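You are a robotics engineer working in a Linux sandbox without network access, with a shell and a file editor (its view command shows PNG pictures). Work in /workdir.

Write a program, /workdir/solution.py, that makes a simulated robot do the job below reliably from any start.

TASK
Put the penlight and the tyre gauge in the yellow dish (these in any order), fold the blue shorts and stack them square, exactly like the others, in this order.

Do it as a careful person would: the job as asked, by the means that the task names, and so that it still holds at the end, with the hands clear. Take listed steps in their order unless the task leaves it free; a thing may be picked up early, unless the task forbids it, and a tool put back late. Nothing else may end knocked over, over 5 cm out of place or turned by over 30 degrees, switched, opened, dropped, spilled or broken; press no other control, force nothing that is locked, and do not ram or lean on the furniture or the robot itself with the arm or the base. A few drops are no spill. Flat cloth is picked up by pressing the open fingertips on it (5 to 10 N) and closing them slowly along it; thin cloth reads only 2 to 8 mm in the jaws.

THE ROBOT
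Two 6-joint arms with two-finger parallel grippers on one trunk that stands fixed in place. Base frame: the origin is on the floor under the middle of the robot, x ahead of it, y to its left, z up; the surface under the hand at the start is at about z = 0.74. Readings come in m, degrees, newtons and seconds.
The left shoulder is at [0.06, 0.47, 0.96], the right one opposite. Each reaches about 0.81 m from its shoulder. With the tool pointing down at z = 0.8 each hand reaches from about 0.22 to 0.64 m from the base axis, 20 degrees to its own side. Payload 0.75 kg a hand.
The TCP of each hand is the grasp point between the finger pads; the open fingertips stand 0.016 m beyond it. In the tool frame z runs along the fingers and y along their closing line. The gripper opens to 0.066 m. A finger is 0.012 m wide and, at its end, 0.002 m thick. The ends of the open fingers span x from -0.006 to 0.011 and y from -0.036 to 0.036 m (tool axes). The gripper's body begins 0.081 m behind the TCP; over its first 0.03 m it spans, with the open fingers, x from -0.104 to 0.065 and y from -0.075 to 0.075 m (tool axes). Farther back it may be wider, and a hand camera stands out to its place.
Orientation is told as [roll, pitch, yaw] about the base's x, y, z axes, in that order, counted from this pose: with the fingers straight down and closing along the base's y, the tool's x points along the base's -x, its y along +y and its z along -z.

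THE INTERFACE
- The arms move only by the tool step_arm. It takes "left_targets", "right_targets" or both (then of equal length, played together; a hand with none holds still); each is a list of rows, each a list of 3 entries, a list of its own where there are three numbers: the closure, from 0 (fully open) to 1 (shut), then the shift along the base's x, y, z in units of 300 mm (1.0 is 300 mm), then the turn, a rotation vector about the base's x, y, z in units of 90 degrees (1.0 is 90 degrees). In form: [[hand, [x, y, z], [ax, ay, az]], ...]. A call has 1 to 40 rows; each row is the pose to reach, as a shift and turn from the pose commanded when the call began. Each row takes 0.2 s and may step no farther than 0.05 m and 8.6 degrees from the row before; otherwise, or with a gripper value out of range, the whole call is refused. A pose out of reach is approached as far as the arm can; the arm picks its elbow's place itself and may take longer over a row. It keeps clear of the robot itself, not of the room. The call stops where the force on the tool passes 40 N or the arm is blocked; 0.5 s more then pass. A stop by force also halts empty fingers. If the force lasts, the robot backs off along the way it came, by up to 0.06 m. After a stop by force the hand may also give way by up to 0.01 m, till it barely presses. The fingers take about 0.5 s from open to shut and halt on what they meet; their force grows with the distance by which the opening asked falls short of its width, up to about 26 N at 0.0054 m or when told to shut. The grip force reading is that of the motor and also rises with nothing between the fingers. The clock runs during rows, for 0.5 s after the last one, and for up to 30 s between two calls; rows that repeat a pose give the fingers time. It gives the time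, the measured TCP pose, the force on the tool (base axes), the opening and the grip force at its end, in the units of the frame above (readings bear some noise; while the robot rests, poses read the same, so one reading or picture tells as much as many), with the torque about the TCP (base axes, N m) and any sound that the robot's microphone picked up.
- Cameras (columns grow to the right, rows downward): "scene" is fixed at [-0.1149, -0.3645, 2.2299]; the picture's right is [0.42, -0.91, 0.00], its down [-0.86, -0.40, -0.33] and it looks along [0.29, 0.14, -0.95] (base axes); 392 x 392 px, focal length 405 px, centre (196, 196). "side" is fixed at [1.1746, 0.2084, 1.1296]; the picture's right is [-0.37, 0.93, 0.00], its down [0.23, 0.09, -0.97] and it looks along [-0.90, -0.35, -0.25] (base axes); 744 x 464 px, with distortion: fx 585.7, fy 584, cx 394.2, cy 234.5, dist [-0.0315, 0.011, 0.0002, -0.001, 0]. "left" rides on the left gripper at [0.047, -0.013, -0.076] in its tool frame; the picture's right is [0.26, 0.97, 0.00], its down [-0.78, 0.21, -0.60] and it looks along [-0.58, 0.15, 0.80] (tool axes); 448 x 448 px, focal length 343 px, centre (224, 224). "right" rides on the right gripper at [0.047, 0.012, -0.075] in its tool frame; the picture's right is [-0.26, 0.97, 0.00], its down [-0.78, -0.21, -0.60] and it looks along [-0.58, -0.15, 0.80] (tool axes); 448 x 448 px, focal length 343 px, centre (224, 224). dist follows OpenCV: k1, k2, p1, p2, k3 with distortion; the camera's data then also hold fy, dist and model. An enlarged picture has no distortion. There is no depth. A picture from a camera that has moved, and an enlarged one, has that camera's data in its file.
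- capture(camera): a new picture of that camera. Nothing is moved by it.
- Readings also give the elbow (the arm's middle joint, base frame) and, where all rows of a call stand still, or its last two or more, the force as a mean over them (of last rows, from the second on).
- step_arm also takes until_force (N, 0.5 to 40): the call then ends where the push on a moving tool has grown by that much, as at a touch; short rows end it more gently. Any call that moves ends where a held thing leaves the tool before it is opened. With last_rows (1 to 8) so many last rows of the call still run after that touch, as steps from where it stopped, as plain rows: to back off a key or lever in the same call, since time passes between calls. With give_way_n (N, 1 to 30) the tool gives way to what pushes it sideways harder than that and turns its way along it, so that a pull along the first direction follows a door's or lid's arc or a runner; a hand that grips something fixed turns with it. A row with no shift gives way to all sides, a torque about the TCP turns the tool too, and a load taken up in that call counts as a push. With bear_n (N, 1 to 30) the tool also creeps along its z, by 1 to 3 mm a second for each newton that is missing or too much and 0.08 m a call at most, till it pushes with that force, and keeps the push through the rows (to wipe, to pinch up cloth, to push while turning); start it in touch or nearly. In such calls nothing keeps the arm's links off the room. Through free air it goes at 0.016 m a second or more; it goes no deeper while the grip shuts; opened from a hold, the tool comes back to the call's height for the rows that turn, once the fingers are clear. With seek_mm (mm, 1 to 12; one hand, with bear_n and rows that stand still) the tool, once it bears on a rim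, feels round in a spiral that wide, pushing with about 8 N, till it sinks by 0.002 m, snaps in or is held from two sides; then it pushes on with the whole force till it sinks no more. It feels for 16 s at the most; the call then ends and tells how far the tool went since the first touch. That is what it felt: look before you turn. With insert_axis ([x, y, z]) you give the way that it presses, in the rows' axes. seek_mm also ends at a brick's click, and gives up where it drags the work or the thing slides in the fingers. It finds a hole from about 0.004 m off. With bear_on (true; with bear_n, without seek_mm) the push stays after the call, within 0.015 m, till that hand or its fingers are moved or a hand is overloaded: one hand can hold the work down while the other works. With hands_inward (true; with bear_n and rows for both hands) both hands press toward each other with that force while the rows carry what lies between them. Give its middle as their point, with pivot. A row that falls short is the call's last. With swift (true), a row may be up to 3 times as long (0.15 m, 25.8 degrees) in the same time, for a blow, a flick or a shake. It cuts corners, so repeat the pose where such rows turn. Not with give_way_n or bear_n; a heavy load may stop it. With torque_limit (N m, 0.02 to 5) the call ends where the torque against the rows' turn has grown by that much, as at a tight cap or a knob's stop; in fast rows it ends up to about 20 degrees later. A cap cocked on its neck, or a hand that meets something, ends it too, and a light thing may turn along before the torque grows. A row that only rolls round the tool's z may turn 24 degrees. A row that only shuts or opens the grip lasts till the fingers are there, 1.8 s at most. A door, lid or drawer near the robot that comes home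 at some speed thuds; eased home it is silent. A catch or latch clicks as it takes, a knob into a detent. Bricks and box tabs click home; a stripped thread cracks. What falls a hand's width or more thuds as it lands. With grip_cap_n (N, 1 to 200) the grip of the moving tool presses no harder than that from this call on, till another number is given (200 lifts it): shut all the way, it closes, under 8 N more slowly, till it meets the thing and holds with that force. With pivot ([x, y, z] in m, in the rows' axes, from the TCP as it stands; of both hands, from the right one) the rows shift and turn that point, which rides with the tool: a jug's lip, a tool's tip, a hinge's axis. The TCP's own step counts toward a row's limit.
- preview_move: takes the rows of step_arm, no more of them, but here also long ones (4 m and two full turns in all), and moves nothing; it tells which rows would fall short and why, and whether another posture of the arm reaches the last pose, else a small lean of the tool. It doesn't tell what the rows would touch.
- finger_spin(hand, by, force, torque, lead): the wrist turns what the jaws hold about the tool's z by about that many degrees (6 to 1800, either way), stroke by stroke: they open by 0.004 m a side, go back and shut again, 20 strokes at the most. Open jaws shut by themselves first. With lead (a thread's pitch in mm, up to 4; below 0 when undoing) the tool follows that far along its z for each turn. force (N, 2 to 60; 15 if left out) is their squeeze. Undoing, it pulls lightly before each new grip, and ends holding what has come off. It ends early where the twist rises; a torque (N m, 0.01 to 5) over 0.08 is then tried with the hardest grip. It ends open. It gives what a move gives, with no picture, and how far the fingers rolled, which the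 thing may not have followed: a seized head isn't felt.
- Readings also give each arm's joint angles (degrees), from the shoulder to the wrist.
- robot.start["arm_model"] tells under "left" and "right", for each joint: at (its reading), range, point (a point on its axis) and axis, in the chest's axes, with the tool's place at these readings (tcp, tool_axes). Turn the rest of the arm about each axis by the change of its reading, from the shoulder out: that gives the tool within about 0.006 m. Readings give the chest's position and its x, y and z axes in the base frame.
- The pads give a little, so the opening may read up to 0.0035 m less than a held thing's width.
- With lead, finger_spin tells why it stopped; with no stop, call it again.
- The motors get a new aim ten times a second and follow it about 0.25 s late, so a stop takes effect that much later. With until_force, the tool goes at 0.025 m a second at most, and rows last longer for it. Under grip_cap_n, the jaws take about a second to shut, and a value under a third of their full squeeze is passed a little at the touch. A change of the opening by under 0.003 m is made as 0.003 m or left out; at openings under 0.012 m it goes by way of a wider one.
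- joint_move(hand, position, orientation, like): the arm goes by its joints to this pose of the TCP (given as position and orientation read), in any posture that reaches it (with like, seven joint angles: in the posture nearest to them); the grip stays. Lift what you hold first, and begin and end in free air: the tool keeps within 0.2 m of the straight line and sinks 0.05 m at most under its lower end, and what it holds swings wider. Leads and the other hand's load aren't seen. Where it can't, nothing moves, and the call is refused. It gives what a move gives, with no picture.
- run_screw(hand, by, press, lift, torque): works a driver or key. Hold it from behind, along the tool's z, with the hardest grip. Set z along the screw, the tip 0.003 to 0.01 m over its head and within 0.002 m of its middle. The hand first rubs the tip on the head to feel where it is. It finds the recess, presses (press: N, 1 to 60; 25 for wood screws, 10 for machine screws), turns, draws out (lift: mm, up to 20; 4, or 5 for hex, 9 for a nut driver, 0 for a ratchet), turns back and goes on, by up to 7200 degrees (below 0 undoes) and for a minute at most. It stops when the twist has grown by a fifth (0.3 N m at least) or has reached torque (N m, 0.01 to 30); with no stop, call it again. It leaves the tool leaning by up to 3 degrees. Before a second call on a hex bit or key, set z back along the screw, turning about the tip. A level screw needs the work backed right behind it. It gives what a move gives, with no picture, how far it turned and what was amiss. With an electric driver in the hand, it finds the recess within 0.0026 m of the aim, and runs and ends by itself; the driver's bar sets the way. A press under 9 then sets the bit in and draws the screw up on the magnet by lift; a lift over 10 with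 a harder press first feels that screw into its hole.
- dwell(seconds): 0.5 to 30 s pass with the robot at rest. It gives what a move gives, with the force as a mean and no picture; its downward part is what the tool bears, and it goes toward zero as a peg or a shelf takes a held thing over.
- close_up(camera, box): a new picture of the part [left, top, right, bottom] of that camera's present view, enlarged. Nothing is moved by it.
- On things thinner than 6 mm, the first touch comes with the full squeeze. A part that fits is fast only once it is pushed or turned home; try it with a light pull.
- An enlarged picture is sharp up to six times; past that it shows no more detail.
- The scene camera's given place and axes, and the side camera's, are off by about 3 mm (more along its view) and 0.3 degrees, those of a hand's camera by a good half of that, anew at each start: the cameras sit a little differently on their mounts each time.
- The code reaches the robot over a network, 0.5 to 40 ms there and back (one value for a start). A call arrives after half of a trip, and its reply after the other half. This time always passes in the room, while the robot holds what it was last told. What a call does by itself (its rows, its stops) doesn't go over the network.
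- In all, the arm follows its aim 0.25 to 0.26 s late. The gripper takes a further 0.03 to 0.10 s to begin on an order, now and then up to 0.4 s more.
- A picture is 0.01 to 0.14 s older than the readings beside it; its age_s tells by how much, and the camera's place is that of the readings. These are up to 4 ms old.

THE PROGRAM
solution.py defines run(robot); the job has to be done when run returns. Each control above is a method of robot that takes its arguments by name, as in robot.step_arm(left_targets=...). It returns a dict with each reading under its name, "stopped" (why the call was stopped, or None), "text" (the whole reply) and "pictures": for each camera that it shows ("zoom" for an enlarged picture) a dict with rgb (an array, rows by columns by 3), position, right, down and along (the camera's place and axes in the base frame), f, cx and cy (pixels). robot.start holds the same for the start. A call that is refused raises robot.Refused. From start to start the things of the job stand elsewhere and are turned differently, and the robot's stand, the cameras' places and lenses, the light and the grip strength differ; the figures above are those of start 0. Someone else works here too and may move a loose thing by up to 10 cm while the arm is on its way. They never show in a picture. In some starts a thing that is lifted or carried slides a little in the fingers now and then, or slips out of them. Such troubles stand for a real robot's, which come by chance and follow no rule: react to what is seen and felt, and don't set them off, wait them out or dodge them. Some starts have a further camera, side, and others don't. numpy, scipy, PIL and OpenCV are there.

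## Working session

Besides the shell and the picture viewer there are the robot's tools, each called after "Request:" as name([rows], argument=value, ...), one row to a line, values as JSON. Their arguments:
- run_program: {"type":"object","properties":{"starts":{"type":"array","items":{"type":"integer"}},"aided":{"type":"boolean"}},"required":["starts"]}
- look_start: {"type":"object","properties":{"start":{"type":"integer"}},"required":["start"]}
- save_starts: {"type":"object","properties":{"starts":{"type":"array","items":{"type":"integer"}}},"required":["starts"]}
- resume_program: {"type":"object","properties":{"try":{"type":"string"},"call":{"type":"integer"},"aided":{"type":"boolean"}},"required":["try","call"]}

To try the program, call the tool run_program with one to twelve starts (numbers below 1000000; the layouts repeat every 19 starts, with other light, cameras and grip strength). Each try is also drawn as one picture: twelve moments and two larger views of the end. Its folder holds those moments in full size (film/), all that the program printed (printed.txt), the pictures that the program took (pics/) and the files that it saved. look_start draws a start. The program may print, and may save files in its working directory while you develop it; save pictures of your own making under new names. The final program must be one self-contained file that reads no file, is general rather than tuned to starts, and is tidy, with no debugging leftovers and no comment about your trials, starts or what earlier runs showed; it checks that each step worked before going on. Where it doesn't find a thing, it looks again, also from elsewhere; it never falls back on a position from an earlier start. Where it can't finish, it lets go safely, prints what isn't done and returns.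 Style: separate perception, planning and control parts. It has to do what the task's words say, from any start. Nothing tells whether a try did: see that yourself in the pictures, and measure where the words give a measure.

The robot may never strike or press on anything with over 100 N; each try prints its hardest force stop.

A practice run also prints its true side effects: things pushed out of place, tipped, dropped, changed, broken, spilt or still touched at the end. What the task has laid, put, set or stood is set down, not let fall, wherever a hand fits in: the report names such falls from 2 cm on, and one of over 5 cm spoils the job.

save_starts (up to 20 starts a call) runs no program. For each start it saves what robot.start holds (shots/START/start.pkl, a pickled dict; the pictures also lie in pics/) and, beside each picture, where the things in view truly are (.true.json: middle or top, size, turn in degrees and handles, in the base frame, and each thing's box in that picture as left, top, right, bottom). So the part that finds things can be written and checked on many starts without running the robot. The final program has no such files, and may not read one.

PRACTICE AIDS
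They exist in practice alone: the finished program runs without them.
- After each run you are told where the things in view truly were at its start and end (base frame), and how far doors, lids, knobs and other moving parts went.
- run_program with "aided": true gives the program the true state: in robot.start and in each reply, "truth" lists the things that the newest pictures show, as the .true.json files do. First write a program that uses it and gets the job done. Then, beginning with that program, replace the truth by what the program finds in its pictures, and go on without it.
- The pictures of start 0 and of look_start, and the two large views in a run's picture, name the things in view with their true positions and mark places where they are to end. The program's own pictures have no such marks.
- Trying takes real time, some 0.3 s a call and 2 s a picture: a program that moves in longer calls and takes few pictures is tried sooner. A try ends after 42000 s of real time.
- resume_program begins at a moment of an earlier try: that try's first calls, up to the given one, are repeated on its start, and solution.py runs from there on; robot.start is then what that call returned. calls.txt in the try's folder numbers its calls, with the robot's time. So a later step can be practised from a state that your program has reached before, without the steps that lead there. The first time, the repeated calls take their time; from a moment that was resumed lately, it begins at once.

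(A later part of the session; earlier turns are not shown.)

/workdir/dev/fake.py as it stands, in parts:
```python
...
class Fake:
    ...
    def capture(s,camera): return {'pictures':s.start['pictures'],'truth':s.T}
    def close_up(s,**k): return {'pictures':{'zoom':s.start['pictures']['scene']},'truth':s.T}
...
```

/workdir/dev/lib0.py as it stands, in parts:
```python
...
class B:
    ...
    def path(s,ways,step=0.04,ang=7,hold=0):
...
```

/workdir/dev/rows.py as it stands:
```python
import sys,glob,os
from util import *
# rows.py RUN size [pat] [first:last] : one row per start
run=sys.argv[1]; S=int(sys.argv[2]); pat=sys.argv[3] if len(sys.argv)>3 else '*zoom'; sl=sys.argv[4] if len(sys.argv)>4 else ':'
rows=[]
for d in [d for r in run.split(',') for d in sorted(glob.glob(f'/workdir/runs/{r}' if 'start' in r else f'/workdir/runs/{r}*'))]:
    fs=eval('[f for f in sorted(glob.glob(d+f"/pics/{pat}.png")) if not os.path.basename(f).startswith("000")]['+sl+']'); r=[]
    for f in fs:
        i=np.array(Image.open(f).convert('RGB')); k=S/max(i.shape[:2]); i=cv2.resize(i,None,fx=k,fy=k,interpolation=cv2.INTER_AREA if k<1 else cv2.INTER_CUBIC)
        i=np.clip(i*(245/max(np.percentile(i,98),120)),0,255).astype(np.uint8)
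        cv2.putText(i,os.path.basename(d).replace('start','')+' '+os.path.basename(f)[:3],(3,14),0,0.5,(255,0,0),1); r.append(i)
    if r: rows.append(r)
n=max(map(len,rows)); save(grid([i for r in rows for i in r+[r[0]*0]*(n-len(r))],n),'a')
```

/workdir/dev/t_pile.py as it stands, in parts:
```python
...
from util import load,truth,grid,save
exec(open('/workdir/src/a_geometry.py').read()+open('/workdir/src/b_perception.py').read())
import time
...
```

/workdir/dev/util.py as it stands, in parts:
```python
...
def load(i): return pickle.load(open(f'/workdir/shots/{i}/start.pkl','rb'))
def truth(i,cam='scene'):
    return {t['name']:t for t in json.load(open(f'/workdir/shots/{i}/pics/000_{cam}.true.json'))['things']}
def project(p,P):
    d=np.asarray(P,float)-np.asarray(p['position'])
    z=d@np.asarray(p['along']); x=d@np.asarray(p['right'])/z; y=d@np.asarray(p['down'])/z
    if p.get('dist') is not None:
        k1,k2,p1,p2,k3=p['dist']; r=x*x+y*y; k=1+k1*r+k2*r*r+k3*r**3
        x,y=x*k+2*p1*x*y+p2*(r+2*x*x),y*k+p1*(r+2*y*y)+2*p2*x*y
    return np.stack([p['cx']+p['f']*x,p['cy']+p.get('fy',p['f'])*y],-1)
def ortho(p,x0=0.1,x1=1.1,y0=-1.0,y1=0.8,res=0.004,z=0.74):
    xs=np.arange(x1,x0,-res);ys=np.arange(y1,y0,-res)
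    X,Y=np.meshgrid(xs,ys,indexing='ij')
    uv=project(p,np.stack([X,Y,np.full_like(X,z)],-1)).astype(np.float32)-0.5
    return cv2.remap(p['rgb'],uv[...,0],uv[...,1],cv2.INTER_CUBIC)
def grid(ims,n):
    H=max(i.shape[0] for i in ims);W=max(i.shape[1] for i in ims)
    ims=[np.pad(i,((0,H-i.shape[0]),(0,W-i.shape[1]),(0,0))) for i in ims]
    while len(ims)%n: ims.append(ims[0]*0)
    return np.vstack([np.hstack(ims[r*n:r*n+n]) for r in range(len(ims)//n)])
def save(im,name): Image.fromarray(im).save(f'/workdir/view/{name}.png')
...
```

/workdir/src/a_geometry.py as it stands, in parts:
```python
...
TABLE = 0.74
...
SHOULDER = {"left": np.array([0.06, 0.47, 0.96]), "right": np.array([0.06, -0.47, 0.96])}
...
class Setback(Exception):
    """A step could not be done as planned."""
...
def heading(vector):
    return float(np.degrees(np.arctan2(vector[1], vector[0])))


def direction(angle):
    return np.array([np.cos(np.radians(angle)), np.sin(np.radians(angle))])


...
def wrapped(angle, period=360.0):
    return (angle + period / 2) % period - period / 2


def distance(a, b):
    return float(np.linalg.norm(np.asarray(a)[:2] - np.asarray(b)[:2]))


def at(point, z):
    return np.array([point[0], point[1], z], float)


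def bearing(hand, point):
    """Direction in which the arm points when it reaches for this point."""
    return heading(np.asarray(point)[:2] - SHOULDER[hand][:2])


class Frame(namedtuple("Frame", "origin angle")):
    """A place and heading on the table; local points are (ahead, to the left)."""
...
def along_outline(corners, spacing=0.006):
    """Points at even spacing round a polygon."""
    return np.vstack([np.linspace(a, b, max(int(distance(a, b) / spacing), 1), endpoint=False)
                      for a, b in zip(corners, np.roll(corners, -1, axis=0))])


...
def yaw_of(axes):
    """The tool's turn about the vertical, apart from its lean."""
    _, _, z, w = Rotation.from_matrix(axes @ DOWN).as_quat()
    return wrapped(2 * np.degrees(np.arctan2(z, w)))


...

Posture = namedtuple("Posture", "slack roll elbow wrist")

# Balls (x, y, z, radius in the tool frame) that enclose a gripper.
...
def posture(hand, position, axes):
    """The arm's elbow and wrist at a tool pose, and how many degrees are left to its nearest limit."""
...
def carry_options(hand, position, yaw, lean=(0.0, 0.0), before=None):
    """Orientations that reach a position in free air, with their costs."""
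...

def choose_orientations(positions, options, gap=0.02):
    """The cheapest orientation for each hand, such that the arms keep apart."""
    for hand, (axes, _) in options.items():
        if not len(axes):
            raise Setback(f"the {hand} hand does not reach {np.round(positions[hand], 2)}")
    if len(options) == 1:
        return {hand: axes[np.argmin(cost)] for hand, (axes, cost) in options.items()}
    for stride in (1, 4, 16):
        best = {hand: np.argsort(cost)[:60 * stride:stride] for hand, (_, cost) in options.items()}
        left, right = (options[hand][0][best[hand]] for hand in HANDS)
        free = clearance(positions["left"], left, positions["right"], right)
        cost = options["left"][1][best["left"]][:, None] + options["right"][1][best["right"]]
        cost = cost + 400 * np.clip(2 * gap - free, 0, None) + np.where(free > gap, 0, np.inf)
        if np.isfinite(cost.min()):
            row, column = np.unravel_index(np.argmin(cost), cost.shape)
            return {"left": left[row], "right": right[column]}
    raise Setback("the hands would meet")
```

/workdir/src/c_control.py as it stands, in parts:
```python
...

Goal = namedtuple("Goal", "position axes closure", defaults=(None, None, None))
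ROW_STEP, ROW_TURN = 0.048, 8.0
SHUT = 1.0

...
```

View /workdir/view/a.png

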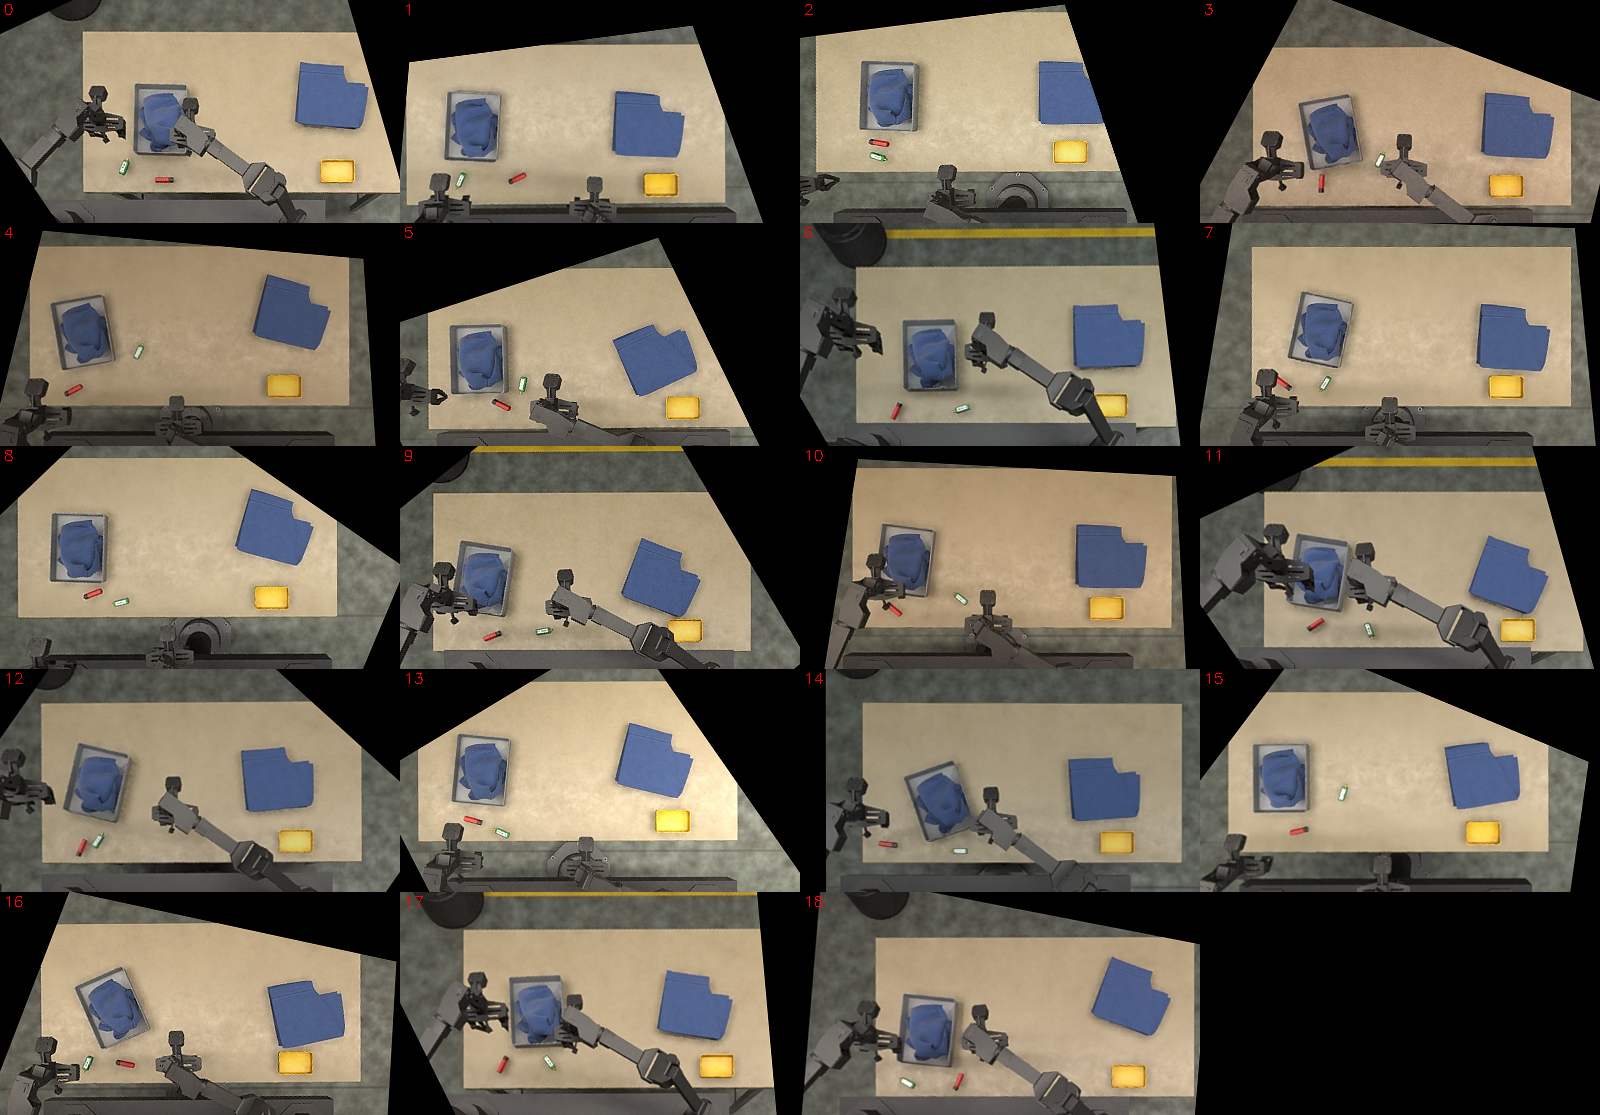

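```bash
cd /workdir/dev && python3 rows.py 011 250 '*zoom' ':6' && grep -h "TRY\|SPAN" ../runs/011*/log.txt
```

```text
TRY 0 15 C-hand [ 0.079 -0.096 -0.265] cover 0.36
SPAN 0.3384282198635333
SPAN2 0.4668270450605877
TRY 0 15 C-hand [ 0.141 -0.07  -0.276] cover 0.33
SPAN 0.34185226341213537
SPAN2 0.41500291565240843
TRY 0 15 C-hand [ 0.125 -0.068 -0.275] cover 0.24
SPAN 0.33719420220401175
SPAN2 0.44119667949793095
TRY 0 15 C-hand [ 0.01  -0.029 -0.288] cover 1.0
TRY 1 60 C-hand [-0.011 -0.045 -0.287] cover 1.0
TRY 2 -40 C-hand [ 0.124 -0.077 -0.281] cover 0.39
SPAN 0.3187765361503258
SPAN2 0.47312895705082353
TRY 0 15 C-hand [ 0.107 -0.065 -0.284] cover 0.3
TRY 1 60 C-hand [ 0.072 -0.097 -0.287] cover 0.34
SPAN 0.33375233332517695
SPAN2 0.4669669581458628
TRY 0 15 C-hand [ 0.115 -0.078 -0.283] cover 0.26
SPAN 0.31775745467258515
SPAN2 0.41198984210778794
TRY 0 15 C-hand [ 0.111 -0.105 -0.28 ] cover 0.23
SPAN 0.33437580654108334
SPAN2 0.4037576129313229
TRY 0 15 C-hand [ 0.109 -0.102 -0.28 ] cover 0.3
SPAN 0.33542101901938104
SPAN2 0.4780935682478902
```

View /workdir/view/a.png

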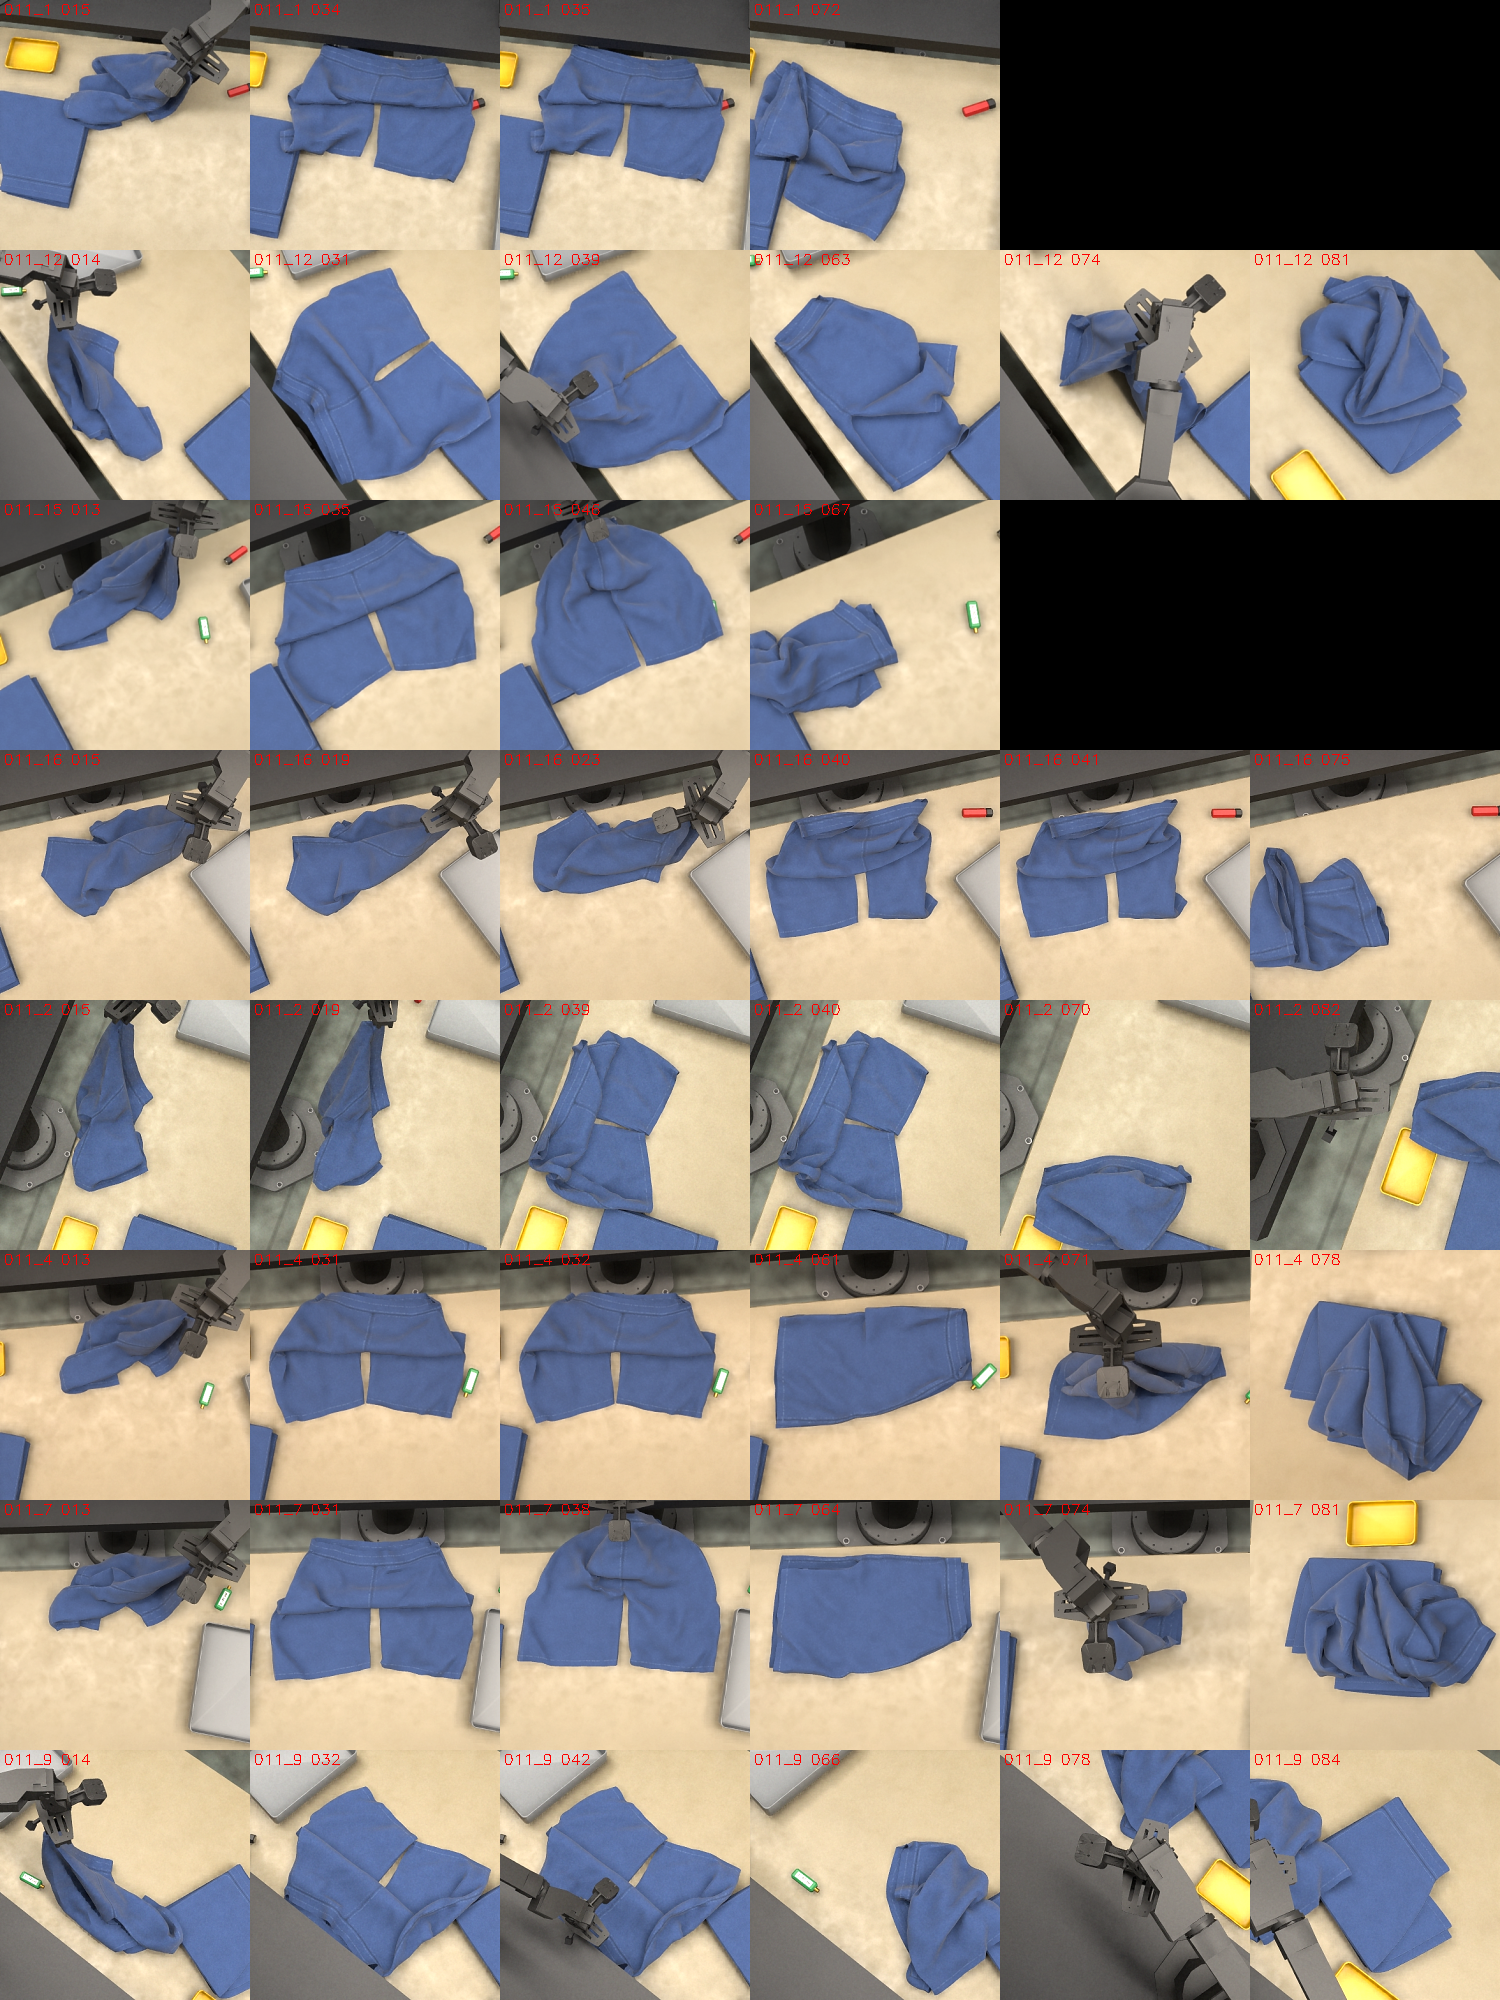

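```bash
cd /workdir/dev && python3 rows.py 011_start7,011_start4,011_start1,011_start16 380 '*right' ':' && python3 -c "
from util import *
for i in range(19):
    s=load(i); p=s['pictures']['scene']; print(i,np.round(p['position'],2),round(p['f']),'side' in s['pictures'], p['rgb'].shape, s['pictures']['left']['rgb'].shape, round(s['pictures']['left']['f']), [k for k in ('dist','model') if p.get(k) is not None], [k for k in ('dist','model') if s['pictures']['left'].get(k) is not None])
print([ (j['range']) for j in s['arm_model']['left']['joints']] if 'joints' in s['arm_model']['left'] else s['arm_model']['left'])
"
```

```text
0 [-0.11 -0.36  2.23] 405 True (392, 392, 3) (448, 448, 3) 343 [] []
1 [0.65 0.14 1.91] 308 True (392, 392, 3) (448, 448, 3) 343 [] []
2 [ 0.49 -0.35  1.87] 344 True (392, 392, 3) (448, 448, 3) 343 [] []
3 [ 0.36 -0.13  1.91] 273 True (392, 392, 3) (448, 448, 3) 343 [] []
4 [ 0.55 -0.02  1.95] 291 True (392, 392, 3) (448, 448, 3) 343 [] []
5 [ 0.36 -0.28  1.92] 347 True (392, 392, 3) (448, 448, 3) 343 [] []
6 [-0.06 -0.18  1.91] 304 True (392, 392, 3) (448, 448, 3) 343 [] []
7 [ 0.56 -0.05  1.98] 284 True (392, 392, 3) (448, 448, 3) 343 [] []
8 [ 0.62 -0.13  1.9 ] 267 True (392, 392, 3) (448, 448, 3) 343 [] []
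9 [ 0.06 -0.16  1.93] 300 True (392, 392, 3) (448, 448, 3) 343 [] []
10 [ 0.48 -0.1   1.95] 303 True (392, 392, 3) (448, 448, 3) 343 [] []
11 [-0.06 -0.27  1.86] 312 True (392, 392, 3) (448, 448, 3) 343 [] []
12 [ 0.13 -0.2   1.95] 274 True (392, 392, 3) (448, 448, 3) 343 [] []
13 [0.5  0.13 1.94] 330 True (392, 392, 3) (448, 448, 3) 343 [] []
14 [ 0.24 -0.19  1.98] 274 True (392, 392, 3) (448, 448, 3) 343 [] []
15 [ 0.67 -0.14  1.89] 272 True (392, 392, 3) (448, 448, 3) 343 [] []
16 [ 0.47 -0.09  1.96] 280 True (392, 392, 3) (448, 448, 3) 343 [] []
17 [-0.21 -0.25  2.19] 413 True (392, 392, 3) (448, 448, 3) 343 [] []
18 [ 0.14 -0.33  1.95] 279 True (392, 392, 3) (448, 448, 3) 343 [] []
{'at': [38.32, -2.06, 0.0, 96.55, -0.05, 86.16, 38.26], 'range': [[-175.0, 175.0], [-104.0, 70.0], [0.0, 0.0], [2.0, 178.0], [-175.0, 175.0], [-105.0, 126.0], [-175.0, 175.0]], 'point': [[0.06, 0.47, -0.048], [0.06, 0.47, 0.0], [0.06, 0.47, 0.0], [0.0982, 0.4398, 0.3019], [0.2547, 0.3162, 0.2863], [0.3329, 0.2544, 0.2785], [0.332, 0.2552, 0.1737]], 'axis': [[0.0, 0.0, -1.0], [0.62, 0.7846, 0.0], [0.0, 0.0, 0.0], [0.62, 0.7846, 0.0], [-0.7822, 0.6181, 0.0783], [0.6201, 0.7846, 0.0008], [0.0084, -0.0077, 0.9999]], 'slides': [False, False, False, False, False, False, False], 'tcp': [0.3313, 0.2559, 0.0787], 'tool_axes': [[-1.0, 0.0003, 0.0076], [0.0003, 1.0, 0.0077], [-0.0076, 0.0077, -0.9999]]}
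```

View /workdir/view/a.png

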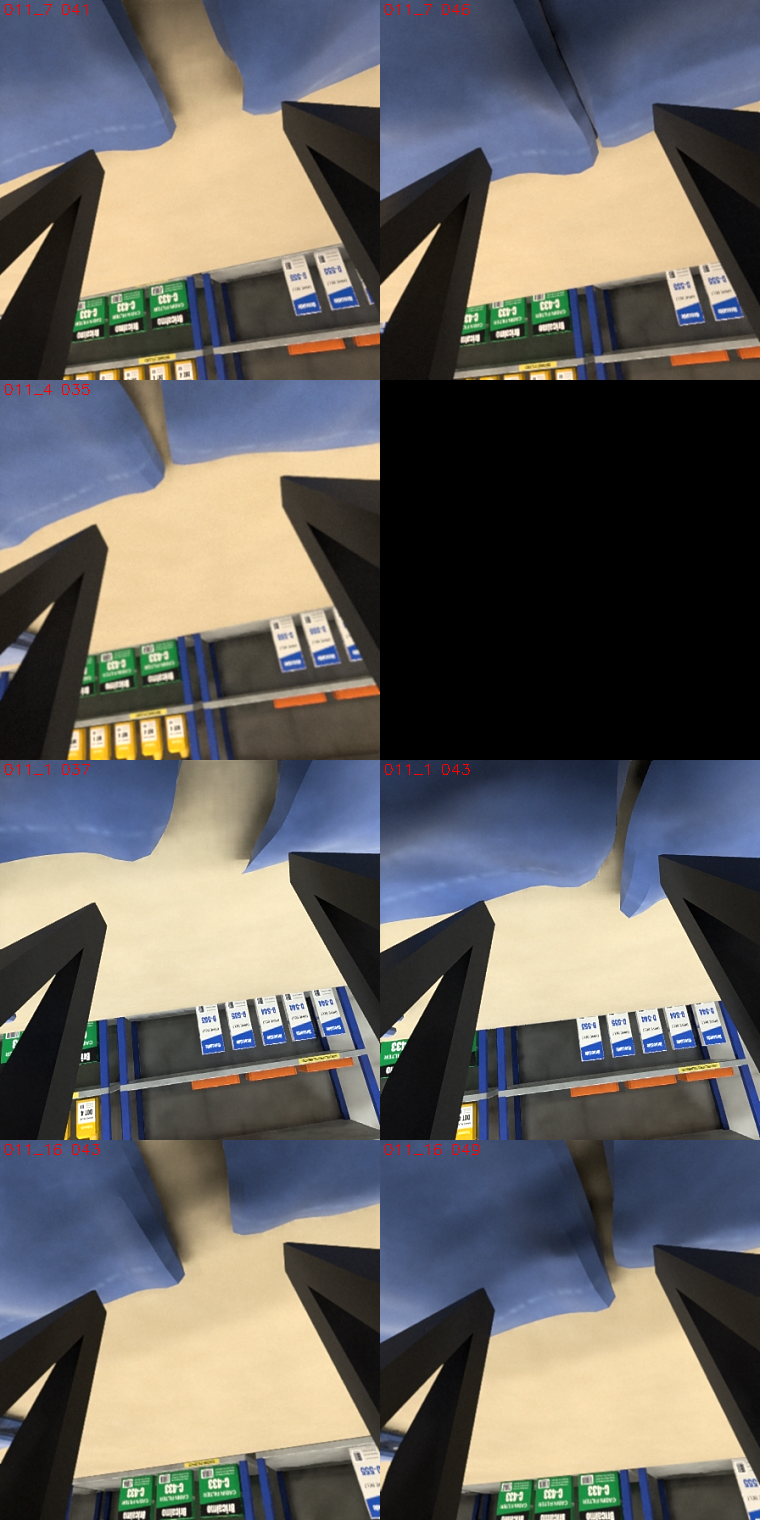

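```bash
cd /workdir/dev && python3 -c "
from util import *
def col(p,P,r=1):
    u,v=project(p,P).astype(int); 
    if not(r<u<391-r and r<v<391-r): return None
    return p['rgb'][v-r:v+r+1,u-r:u+r+1].reshape(-1,3).astype(float)
for i in range(19):
    s=load(i); p=s['pictures']['scene']; t=truth(i); o=[]
    tb=np.median(ortho(p,0.4,0.8,-0.2,0.2).reshape(-1,3),0); o.append(tb.astype(int))
    c=col(p,t['yellow dish inside']['top']); o.append(np.median(c,0).astype(int))
    c=col(p,t['penlight']['centre'],2); o.append(c[np.argmin(c[:,1]/c[:,0])].astype(int))
    c=col(p,t['tyre gauge']['centre'],4); o.append(c[np.argmax(c[:,1]/c[:,0])].astype(int))
    print(i,*o)
ims=[]
for i in (0,3,6,10,14,2):
    s=load(i)
    for c in ('left','right'): ims.append(s['pictures'][c]['rgb'][::2,::2])
save(grid(ims,6),'a')
"
```

```text
0 [141 137 140] [255 235 126] [98  8  1] [20 54 13]
1 [200 183 153] [250 206  70] [132  32  23] [55 79 45]
2 [212 195 160] [245 233 125] [147  20  14] [12 49 12]
3 [190 162 130] [246 198  79] [131  26  17] [127 156 109]
4 [170 149 119] [212 178  73] [120  28  19] [70 91 52]
5 [192 173 139] [247 217 104] [120  13   7] [23 60 17]
6 [162 151 124] [236 214 104] [164  59  56] [50 76 47]
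7 [202 181 148] [252 213  86] [156  25  18] [65 96 52]
8 [204 185 152] [255 227 100] [134  27  15] [103 159 107]
9 [185 166 134] [240 211 111] [128  19  13] [28 60 24]
10 [188 162 127] [239 203  94] [150  32  25] [79 99 60]
11 [180 163 133] [239 217 117] [116  23  19] [ 72 105  71]
12 [176 159 130] [216 204 118] [127  34  27] [53 82 49]
13 [232 209 171] [254 254 130] [149  32  22] [ 71 113  63]
14 [159 147 121] [216 191  94] [127  56  48] [151 171 148]
15 [209 190 158] [255 223  88] [156  50  38] [111 157  99]
16 [205 182 148] [249 215 102] [130  43  33] [0 7 0]
17 [193 171 136] [255 231 115] [158  38  33] [121 141 103]
18 [184 163 132] [255 223 113] [144  41  35] [136 148 120]<string>:12: RuntimeWarning: divide by zero encountered in divide
```

View /workdir/view/a.png

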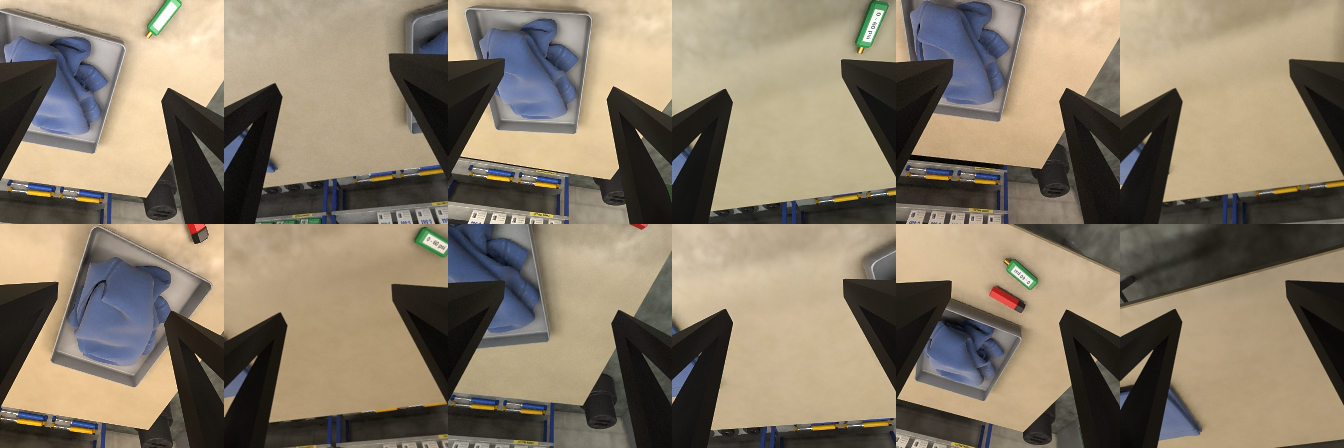

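```bash
cd /workdir && mkdir -p old && cp -r src old/src_v1 && python3 - <<'EOF'
import re
s=open('src/a_geometry.py').read()
s=s.replace('''def choose_orientations(positions, options, gap=0.02):
    """The cheapest orientation for each hand, such that the arms keep apart."""
    for hand, (axes, _) in options.items():
        if not len(axes):
            raise Setback(f"the {hand} hand does not reach {np.round(positions[hand], 2)}")
    if len(options) == 1:
        return {hand: axes[np.argmin(cost)] for hand, (axes, cost) in options.items()}
''','''def choose_orientations(positions, options, gap=0.02):
    """The cheapest orientation for each hand, such that the arms keep apart."""
    for hand, (axes, _) in options.items():
        if not len(axes):
            raise Setback(f"the {hand} hand does not reach {np.round(positions[hand], 2)}")
''')
s+='''

def swing(hand, start, goal, height):
    """Poses that lead from one pose to another in an arc about the shoulder, at a height at least."""
    ends = (start, goal)
    radii = [distance(pose.position, SHOULDER[hand]) for pose in ends]
    bearings = [bearing(hand, pose.position) for pose in ends]
    rolls = [posture(hand, pose.position, pose.axes).roll for pose in ends]
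    turn = wrapped(yaw_of(goal.axes) - yaw_of(start.axes))
    turn += 360 * np.round((bearings[1] - bearings[0] - rolls[1] + rolls[0] - turn) / 360)
    poses = []
    for share in (0.2, 0.4, 0.6, 0.8):
        point = SHOULDER[hand][:2] + np.interp(share, (0, 1), radii) * direction(np.interp(share, (0, 1), bearings))
        position = at(point, max(height, np.interp(share, (0, 1), [pose.position[2] for pose in ends])))
        fingers = (1 - share) * start.axes[:, 2] + share * goal.axes[:, 2]
        lean = (np.degrees(np.arctan2(np.linalg.norm(fingers[:2]), -fingers[2])), heading(fingers))
        axes, cost = carry_options(hand, position, yaw_of(start.axes) + share * turn, lean)
        if not len(axes):
            raise Setback(f"the {hand} hand finds no way to {np.round(goal.position, 2)}")
        poses.append(Goal(position, axes[np.argmin(cost)], goal.closure))
    return poses + [goal._replace(position=at(goal.position, max(goal.position[2], height - 0.05))), goal]
'''
s=s.replace('''Posture = namedtuple("Posture", "slack roll elbow wrist")
''','''Goal = namedtuple("Goal", "position axes closure", defaults=(None, None, None))
Posture = namedtuple("Posture", "slack roll elbow wrist")
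''')
open('src/a_geometry.py','w').write(s)
EOF
cat > src/b_perception.py <<'EOF'


# ----------------------------------------------------------------------------
# Perception
# ----------------------------------------------------------------------------

Box = namedtuple("Box", "frame length width")
Table = namedtuple("Table", "near left")
Look = namedtuple("Look", "colour height area reach")

LOOKS = {
    "penlight": Look("red", 0.018, 0.0005, 0.09),
    "tyre gauge": Look("green", 0.016, 0.0005, 0.09),
    "dish": Look("yellow", 0.025, 0.007, 0.14),
}
TRAY_HEIGHT = 0.045

COLOURS = {
    "blue": lambda red, green, blue: blue - red > 0.16 * (blue + 10),
    "red": lambda red, green, blue: red > 1.65 * np.maximum(green, blue) + 5,
    "green": lambda red, green, blue: green > 1.17 * np.maximum(red, blue) + 3,
    "yellow": lambda red, green, blue: (blue < 0.66 * np.minimum(red, green)) & (green > 0.6 * red) & (red > 80),
    "black": lambda red, green, blue: np.maximum(red, blue) < 70,
}


def project(picture, points):
    """Pixels (column, row) of points in the base frame, and their depths."""
    offset = np.asarray(points, float) - picture["position"]
    depth = offset @ picture["along"]
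    scale = picture["f"] / np.maximum(depth, 1e-3)
    return np.stack([picture["cx"] + scale * (offset @ picture["right"]),
                     picture["cy"] + scale * (offset @ picture["down"])], -1), depth


class TopView:
    """A picture laid out on a level plane; columns run along x and rows along y."""

    def __init__(self, picture, centre, half, z=TABLE, cell=0.002):
        self.picture, self.cell, self.z = picture, cell, z
        self.eye = np.asarray(picture["position"])
        self.centre = np.asarray(centre, float)[:2]
        self.origin = self.centre - half
        steps = np.arange(int(2 * half / cell) + 1) * cell
        xs, ys = np.meshgrid(self.origin[0] + steps, self.origin[1] + steps)
        self.points = np.stack([xs, ys], -1)
        pixels, depth = project(picture, np.stack([xs, ys, np.full_like(xs, z)], -1))
        pixels = (pixels - 0.5).astype(np.float32)
        rows, columns = picture["rgb"].shape[:2]
        self.seen = (depth > 0.02) & (pixels >= 0).all(-1) & (pixels <= (columns - 1, rows - 1)).all(-1)
        self.rgb = cv2.remap(picture["rgb"].astype(np.float32), pixels, None, cv2.INTER_LINEAR,
                             borderMode=cv2.BORDER_REPLICATE)
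        self.channels = np.moveaxis(cv2.GaussianBlur(self.rgb, (0, 0), 0.8), -1, 0)

    def world(self, pixels):
        return self.origin + np.asarray(pixels, float) * self.cell

    def pixels(self, points):
        return (np.asarray(points, float)[..., :2] - self.origin) / self.cell

    def sample(self, image, points):
        columns, rows = np.moveaxis(np.clip(np.rint(self.pixels(points)).astype(int), 0, len(image) - 1), -1, 0)
        return image[rows, columns]

    def coloured(self, colour):
        return COLOURS[colour](*self.channels) & self.seen

    def warmth(self):
        red, _, blue = self.channels
        return (red - blue) / (red + blue + 10)

    def within(self, point, radius):
        return np.linalg.norm(self.points - np.asarray(point)[:2], axis=-1) < radius

    def grown(self, mask, margin):
        """The mask, widened by a margin or narrowed by a negative one."""
        if margin < 0:
            return ndimage.distance_transform_edt(mask) * self.cell > -margin
        return ndimage.distance_transform_edt(~mask) * self.cell <= margin if mask.any() else mask

    def area(self, mask):
        return mask.sum() * self.cell ** 2

    def top_face(self, mask, height):
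        """The silhouette of an upright thing without the sides that the camera sees."""
        feet = self.points + (self.eye[:2] - self.points) * height / (self.eye[2] - self.z + height)
        return mask & self.sample(mask | ~self.seen, feet)

    def box(self, mask):
        """The smallest rectangle round a patch, headed along its length."""
        centre, sides, angle = cv2.minAreaRect(np.argwhere(mask)[:, ::-1].astype(np.float32))
        frame = Frame(self.world(centre), wrapped(angle + (90 if sides[1] > sides[0] else 0), 180))
        return Box(frame, (max(sides) + 1) * self.cell, (min(sides) + 1) * self.cell)


def largest_patch(mask):
    labels, count = ndimage.label(mask)
    return labels == 1 + np.argmax(np.bincount(labels.ravel())[1:]) if count else mask


def fit_outline(view, mask, corners, guesses, hidden=None):
    """The frame in which an outline best matches a patch, and the mean distance between their edges."""
    clear = view.grown(view.seen if hidden is None else view.seen & ~hidden, -3 * view.cell)
    edge = (mask ^ ndimage.binary_erosion(mask)) & clear
    if not edge.any():
        return guesses[0], np.inf
    gaps = ndimage.distance_transform_edt(~edge) * view.cell * np.where(mask, -1, 1) - view.cell / 2
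    outline = along_outline(corners)
    middle = outline.mean(axis=0)

    def misfit(pose, shown):
        points = Frame(pose[:2], pose[2] * 500).world(outline[shown] - middle)
        return ndimage.map_coordinates(gaps, view.pixels(points).T[::-1], order=1, mode="nearest")

    def refined(frame):
        for _ in range(3):
            shown = view.sample(clear, frame.world(outline))
            if shown.sum() < 10:
                return frame, np.inf
            guess = np.array([*frame.world(middle), frame.angle / 500])
            fit = optimize.least_squares(lambda pose: np.append(misfit(pose, shown), 0.3 * (pose - guess)), guess,
                                         loss="soft_l1", f_scale=0.003, x_scale=0.01, max_nfev=25)
            frame = Frame(Frame(fit.x[:2], fit.x[2] * 500).world(-middle), wrapped(fit.x[2] * 500))
        return frame, float(np.abs(fit.fun).mean())

    return min(map(refined, guesses), key=lambda result: result[1])


def table_patch(view):
    """The table's top, with all that stands on it, and the warmth of its colour."""
    warmth, brightness = view.warmth(), view.channels[0]
    ahead = view.seen & view.within((0.55, 0.0), 0.35) & (warmth > 0.04)
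    usual = np.median(warmth[ahead])
    bare = view.seen & (np.abs(warmth - usual) < 0.5 * usual) & (brightness > 0.6 * np.median(brightness[ahead]))
    bare = largest_patch(view.grown(bare, -0.015))
    hull = cv2.convexHull(np.argwhere(view.grown(bare, 0.015))[:, ::-1].astype(np.int32))
    return cv2.fillConvexPoly(np.zeros(bare.shape, np.uint8), hull, 1) > 0, usual


def find_thing(view, name, allowed=True):
    """The rectangle round a thing that is known by its colour, or None."""
    look = LOOKS[name]
    mask = view.coloured(look.colour) & allowed
    mask = mask & largest_patch(view.grown(mask, 0.006))
    mask = view.top_face(ndimage.binary_fill_holes(mask), look.height if name == "dish" else 0.0)
    if mask.sum() < 3:
        return None
    box = view.box(mask)
    return box if box.length * box.width > look.area and box.length < 1.5 * look.reach else None


def find_tray(view, table_warmth):
    """The rectangle of the tray's rim, or None."""
    grey = view.seen & (view.warmth() < 0.6 * table_warmth) & view.within(view.centre, 0.26)
    core = largest_patch(view.grown(ndimage.binary_fill_holes(view.grown(grey, 0.004)), -0.03))
    if not core.any():
        return None
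    box = view.box(view.top_face(view.grown(core, 0.026), TRAY_HEIGHT))
    return box if 0.15 < box.width < box.length < 0.4 else None


class Cameras:
    def __init__(self, robot):
        self.robot = robot
        self.scene = self.picture("scene")

    def picture(self, camera):
        return self.robot.capture(camera=camera)["pictures"][camera]

    def overview(self):
        return TopView(self.picture("scene"), (0.6, 0.0), 1.1, TABLE + 0.01, 0.004)

    def top_view(self, centre, half, z=TABLE, cell=0.002):
        """The surroundings of a point, from an enlarged scene picture."""
        middle, depth = project(self.scene, at(centre, z))
        size = np.array(self.scene["rgb"].shape[1::-1])
        reach = min(half * self.scene["f"] / depth, size.min() // 2)
        middle = np.clip(middle, reach, size - reach)
        box = [int(value) for value in (*(middle - reach), *(middle + reach))]
        return TopView(self.robot.close_up(camera="scene", box=box)["pictures"]["zoom"], centre, half, z, cell)

    def hand_view(self, hand, centre, half, z=TABLE, cell=0.001):
        return TopView(self.picture(hand), centre, half, z, cell)
EOF
cat > dev/t_things.py <<'EOF'
import sys; sys.path.insert(0,'/workdir/dev')
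from util import load,truth,grid,save
exec(open('/workdir/src/a_geometry.py').read()+open('/workdir/src/b_perception.py').read())
np.set_printoptions(precision=3,suppress=True)
for i in range(19):
    p=load(i)['pictures']['scene']; T=truth(i); d=T['yellow dish inside']['top']
    v=TopView(p,(0.6,0),1.1,TABLE+0.01,0.004); m,w=table_patch(v); P=v.points[m]
    o=[i,'near %.3f'%(np.percentile(P[:,0],0.2)-d[0]+0.085),'left %.3f'%(np.percentile(P[:,1],99.8)-d[1]),'w%.2f'%w]
    for n,k in (('penlight',)*2,('tyre gauge',)*2,('dish','yellow dish inside')):
        b=find_thing(v,n,m); t=T[k]; c=t.get('centre',t.get('top'))
        o.append(None if b is None else '%s %d %.3f %.3f|'%(np.round((b.frame.origin-c[:2])*1000).astype(int),wrapped(b.frame.angle-t['yaw'],180),b.length,b.width))
    c=T['blue shorts']['centre']; b=find_tray(TopView(p,c,0.28,TABLE+TRAY_HEIGHT),w); t=T.get('grey laundry tray')
    if t: o.append(None if b is None else '%s %d %.3f %.3f|'%(np.round((b.frame.origin-t['centre'][:2])*1000).astype(int),wrapped(b.frame.angle-t['yaw'],180),b.length,b.width))
    print(*o)
EOF
python3 dev/t_things.py
```

```text
0 near -0.003 left 1.145 w0.15 [ 8 18] 0 0.064 0.024| [0 6] -8 0.067 0.027| [12  4] 0 0.152 0.100| [ 12 -58] 89 0.362 0.290|
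1 near 0.003 left 1.136 w0.13 [ 3 -2] 1 0.070 0.027| None [-2 -2] 0 0.152 0.108| [1 8] 0 0.302 0.227|
2 near -0.007 left 1.142 w0.14 [-3  3] 0 0.077 0.028| [-1 16] 2 0.070 0.030| [-2  6] 0 0.156 0.104| [-3 14] 0 0.301 0.222|
3 near -0.013 left 1.124 w0.18 [-1 -4] 3 0.072 0.028| None [-6 -6] 0 0.152 0.108| [-7 -1] 0 0.298 0.224|
4 near -0.005 left 1.128 w0.17 [ 0 -4] -1 0.074 0.027| None [-4 -8] 0 0.156 0.104|
5 near -0.009 left 1.136 w0.15 [-6 -2] -3 0.072 0.029| [2 0] 3 0.070 0.029| [ 2 -2] 0 0.160 0.108| [-5 10] 0 0.301 0.223|
6 near -0.001 left 1.112 w0.12 [  0 -15] -1 0.065 0.025| None [ 12 -30] 0 0.144 0.104| [ 12 -14] 0 0.290 0.227|
7 near -0.009 left 1.136 w0.15 [2 8] 2 0.065 0.028| None [-6 -4] 0 0.156 0.108| [-3  4] 0 0.302 0.229|
8 near -0.003 left 1.134 w0.14 [ 1 -3] 0 0.073 0.027| None [-2 -2] 0 0.156 0.104|
9 near -0.013 left 1.116 w0.15 [-7 -4] 0 0.066 0.026| [-5 -4] 1 0.068 0.025| [  2 -10] 0 0.160 0.108| [ 2 63] -84 0.384 0.304|
10 near -0.025 left 1.128 w0.18 [ 0 -7] 0 0.073 0.028| None [ 2 -8] 0 0.156 0.108| [-1 19] 0 0.311 0.252|
11 near -0.009 left 1.118 w0.14 None None [ 6 -6] 0 0.156 0.100| None
12 near -0.007 left 1.130 w0.14 [ 4 -8] -2 0.067 0.024| [-8 -7] -4 0.066 0.020| [  8 -10] 0 0.156 0.100| [ 3 -1] 0 0.299 0.224|
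13 near -0.011 left 1.130 w0.15 [-1 12] 1 0.063 0.026| [-3 -6] -6 0.066 0.025| [-4 -6] 0 0.156 0.108|
14 near -0.007 left 1.134 w0.13 [ 3 15] 0 0.057 0.022| None [ 0 -6] 0 0.148 0.108| [ -6 -57] 0 0.354 0.342|
15 near -0.005 left 1.136 w0.14 [-4 15] 0 0.067 0.026| None [-6  0] 0 0.156 0.108| [-2 10] -1 0.300 0.222|
16 near 0.009 left 1.130 w0.15 [  9 -10] 0 0.070 0.028| [ 13 -12] 7 0.066 0.024| [14 -8] 0 0.152 0.112| [10  3] 0 0.297 0.226|
17 near -0.011 left 1.126 w0.16 None None [-2 -2] 0 0.156 0.104| [ -4 -66] -89 0.362 0.283|
18 near -0.005 left 1.124 w0.15 None None [ 2 -6] 0 0.152 0.108| [ 3 11] 0 0.296 0.247|
```

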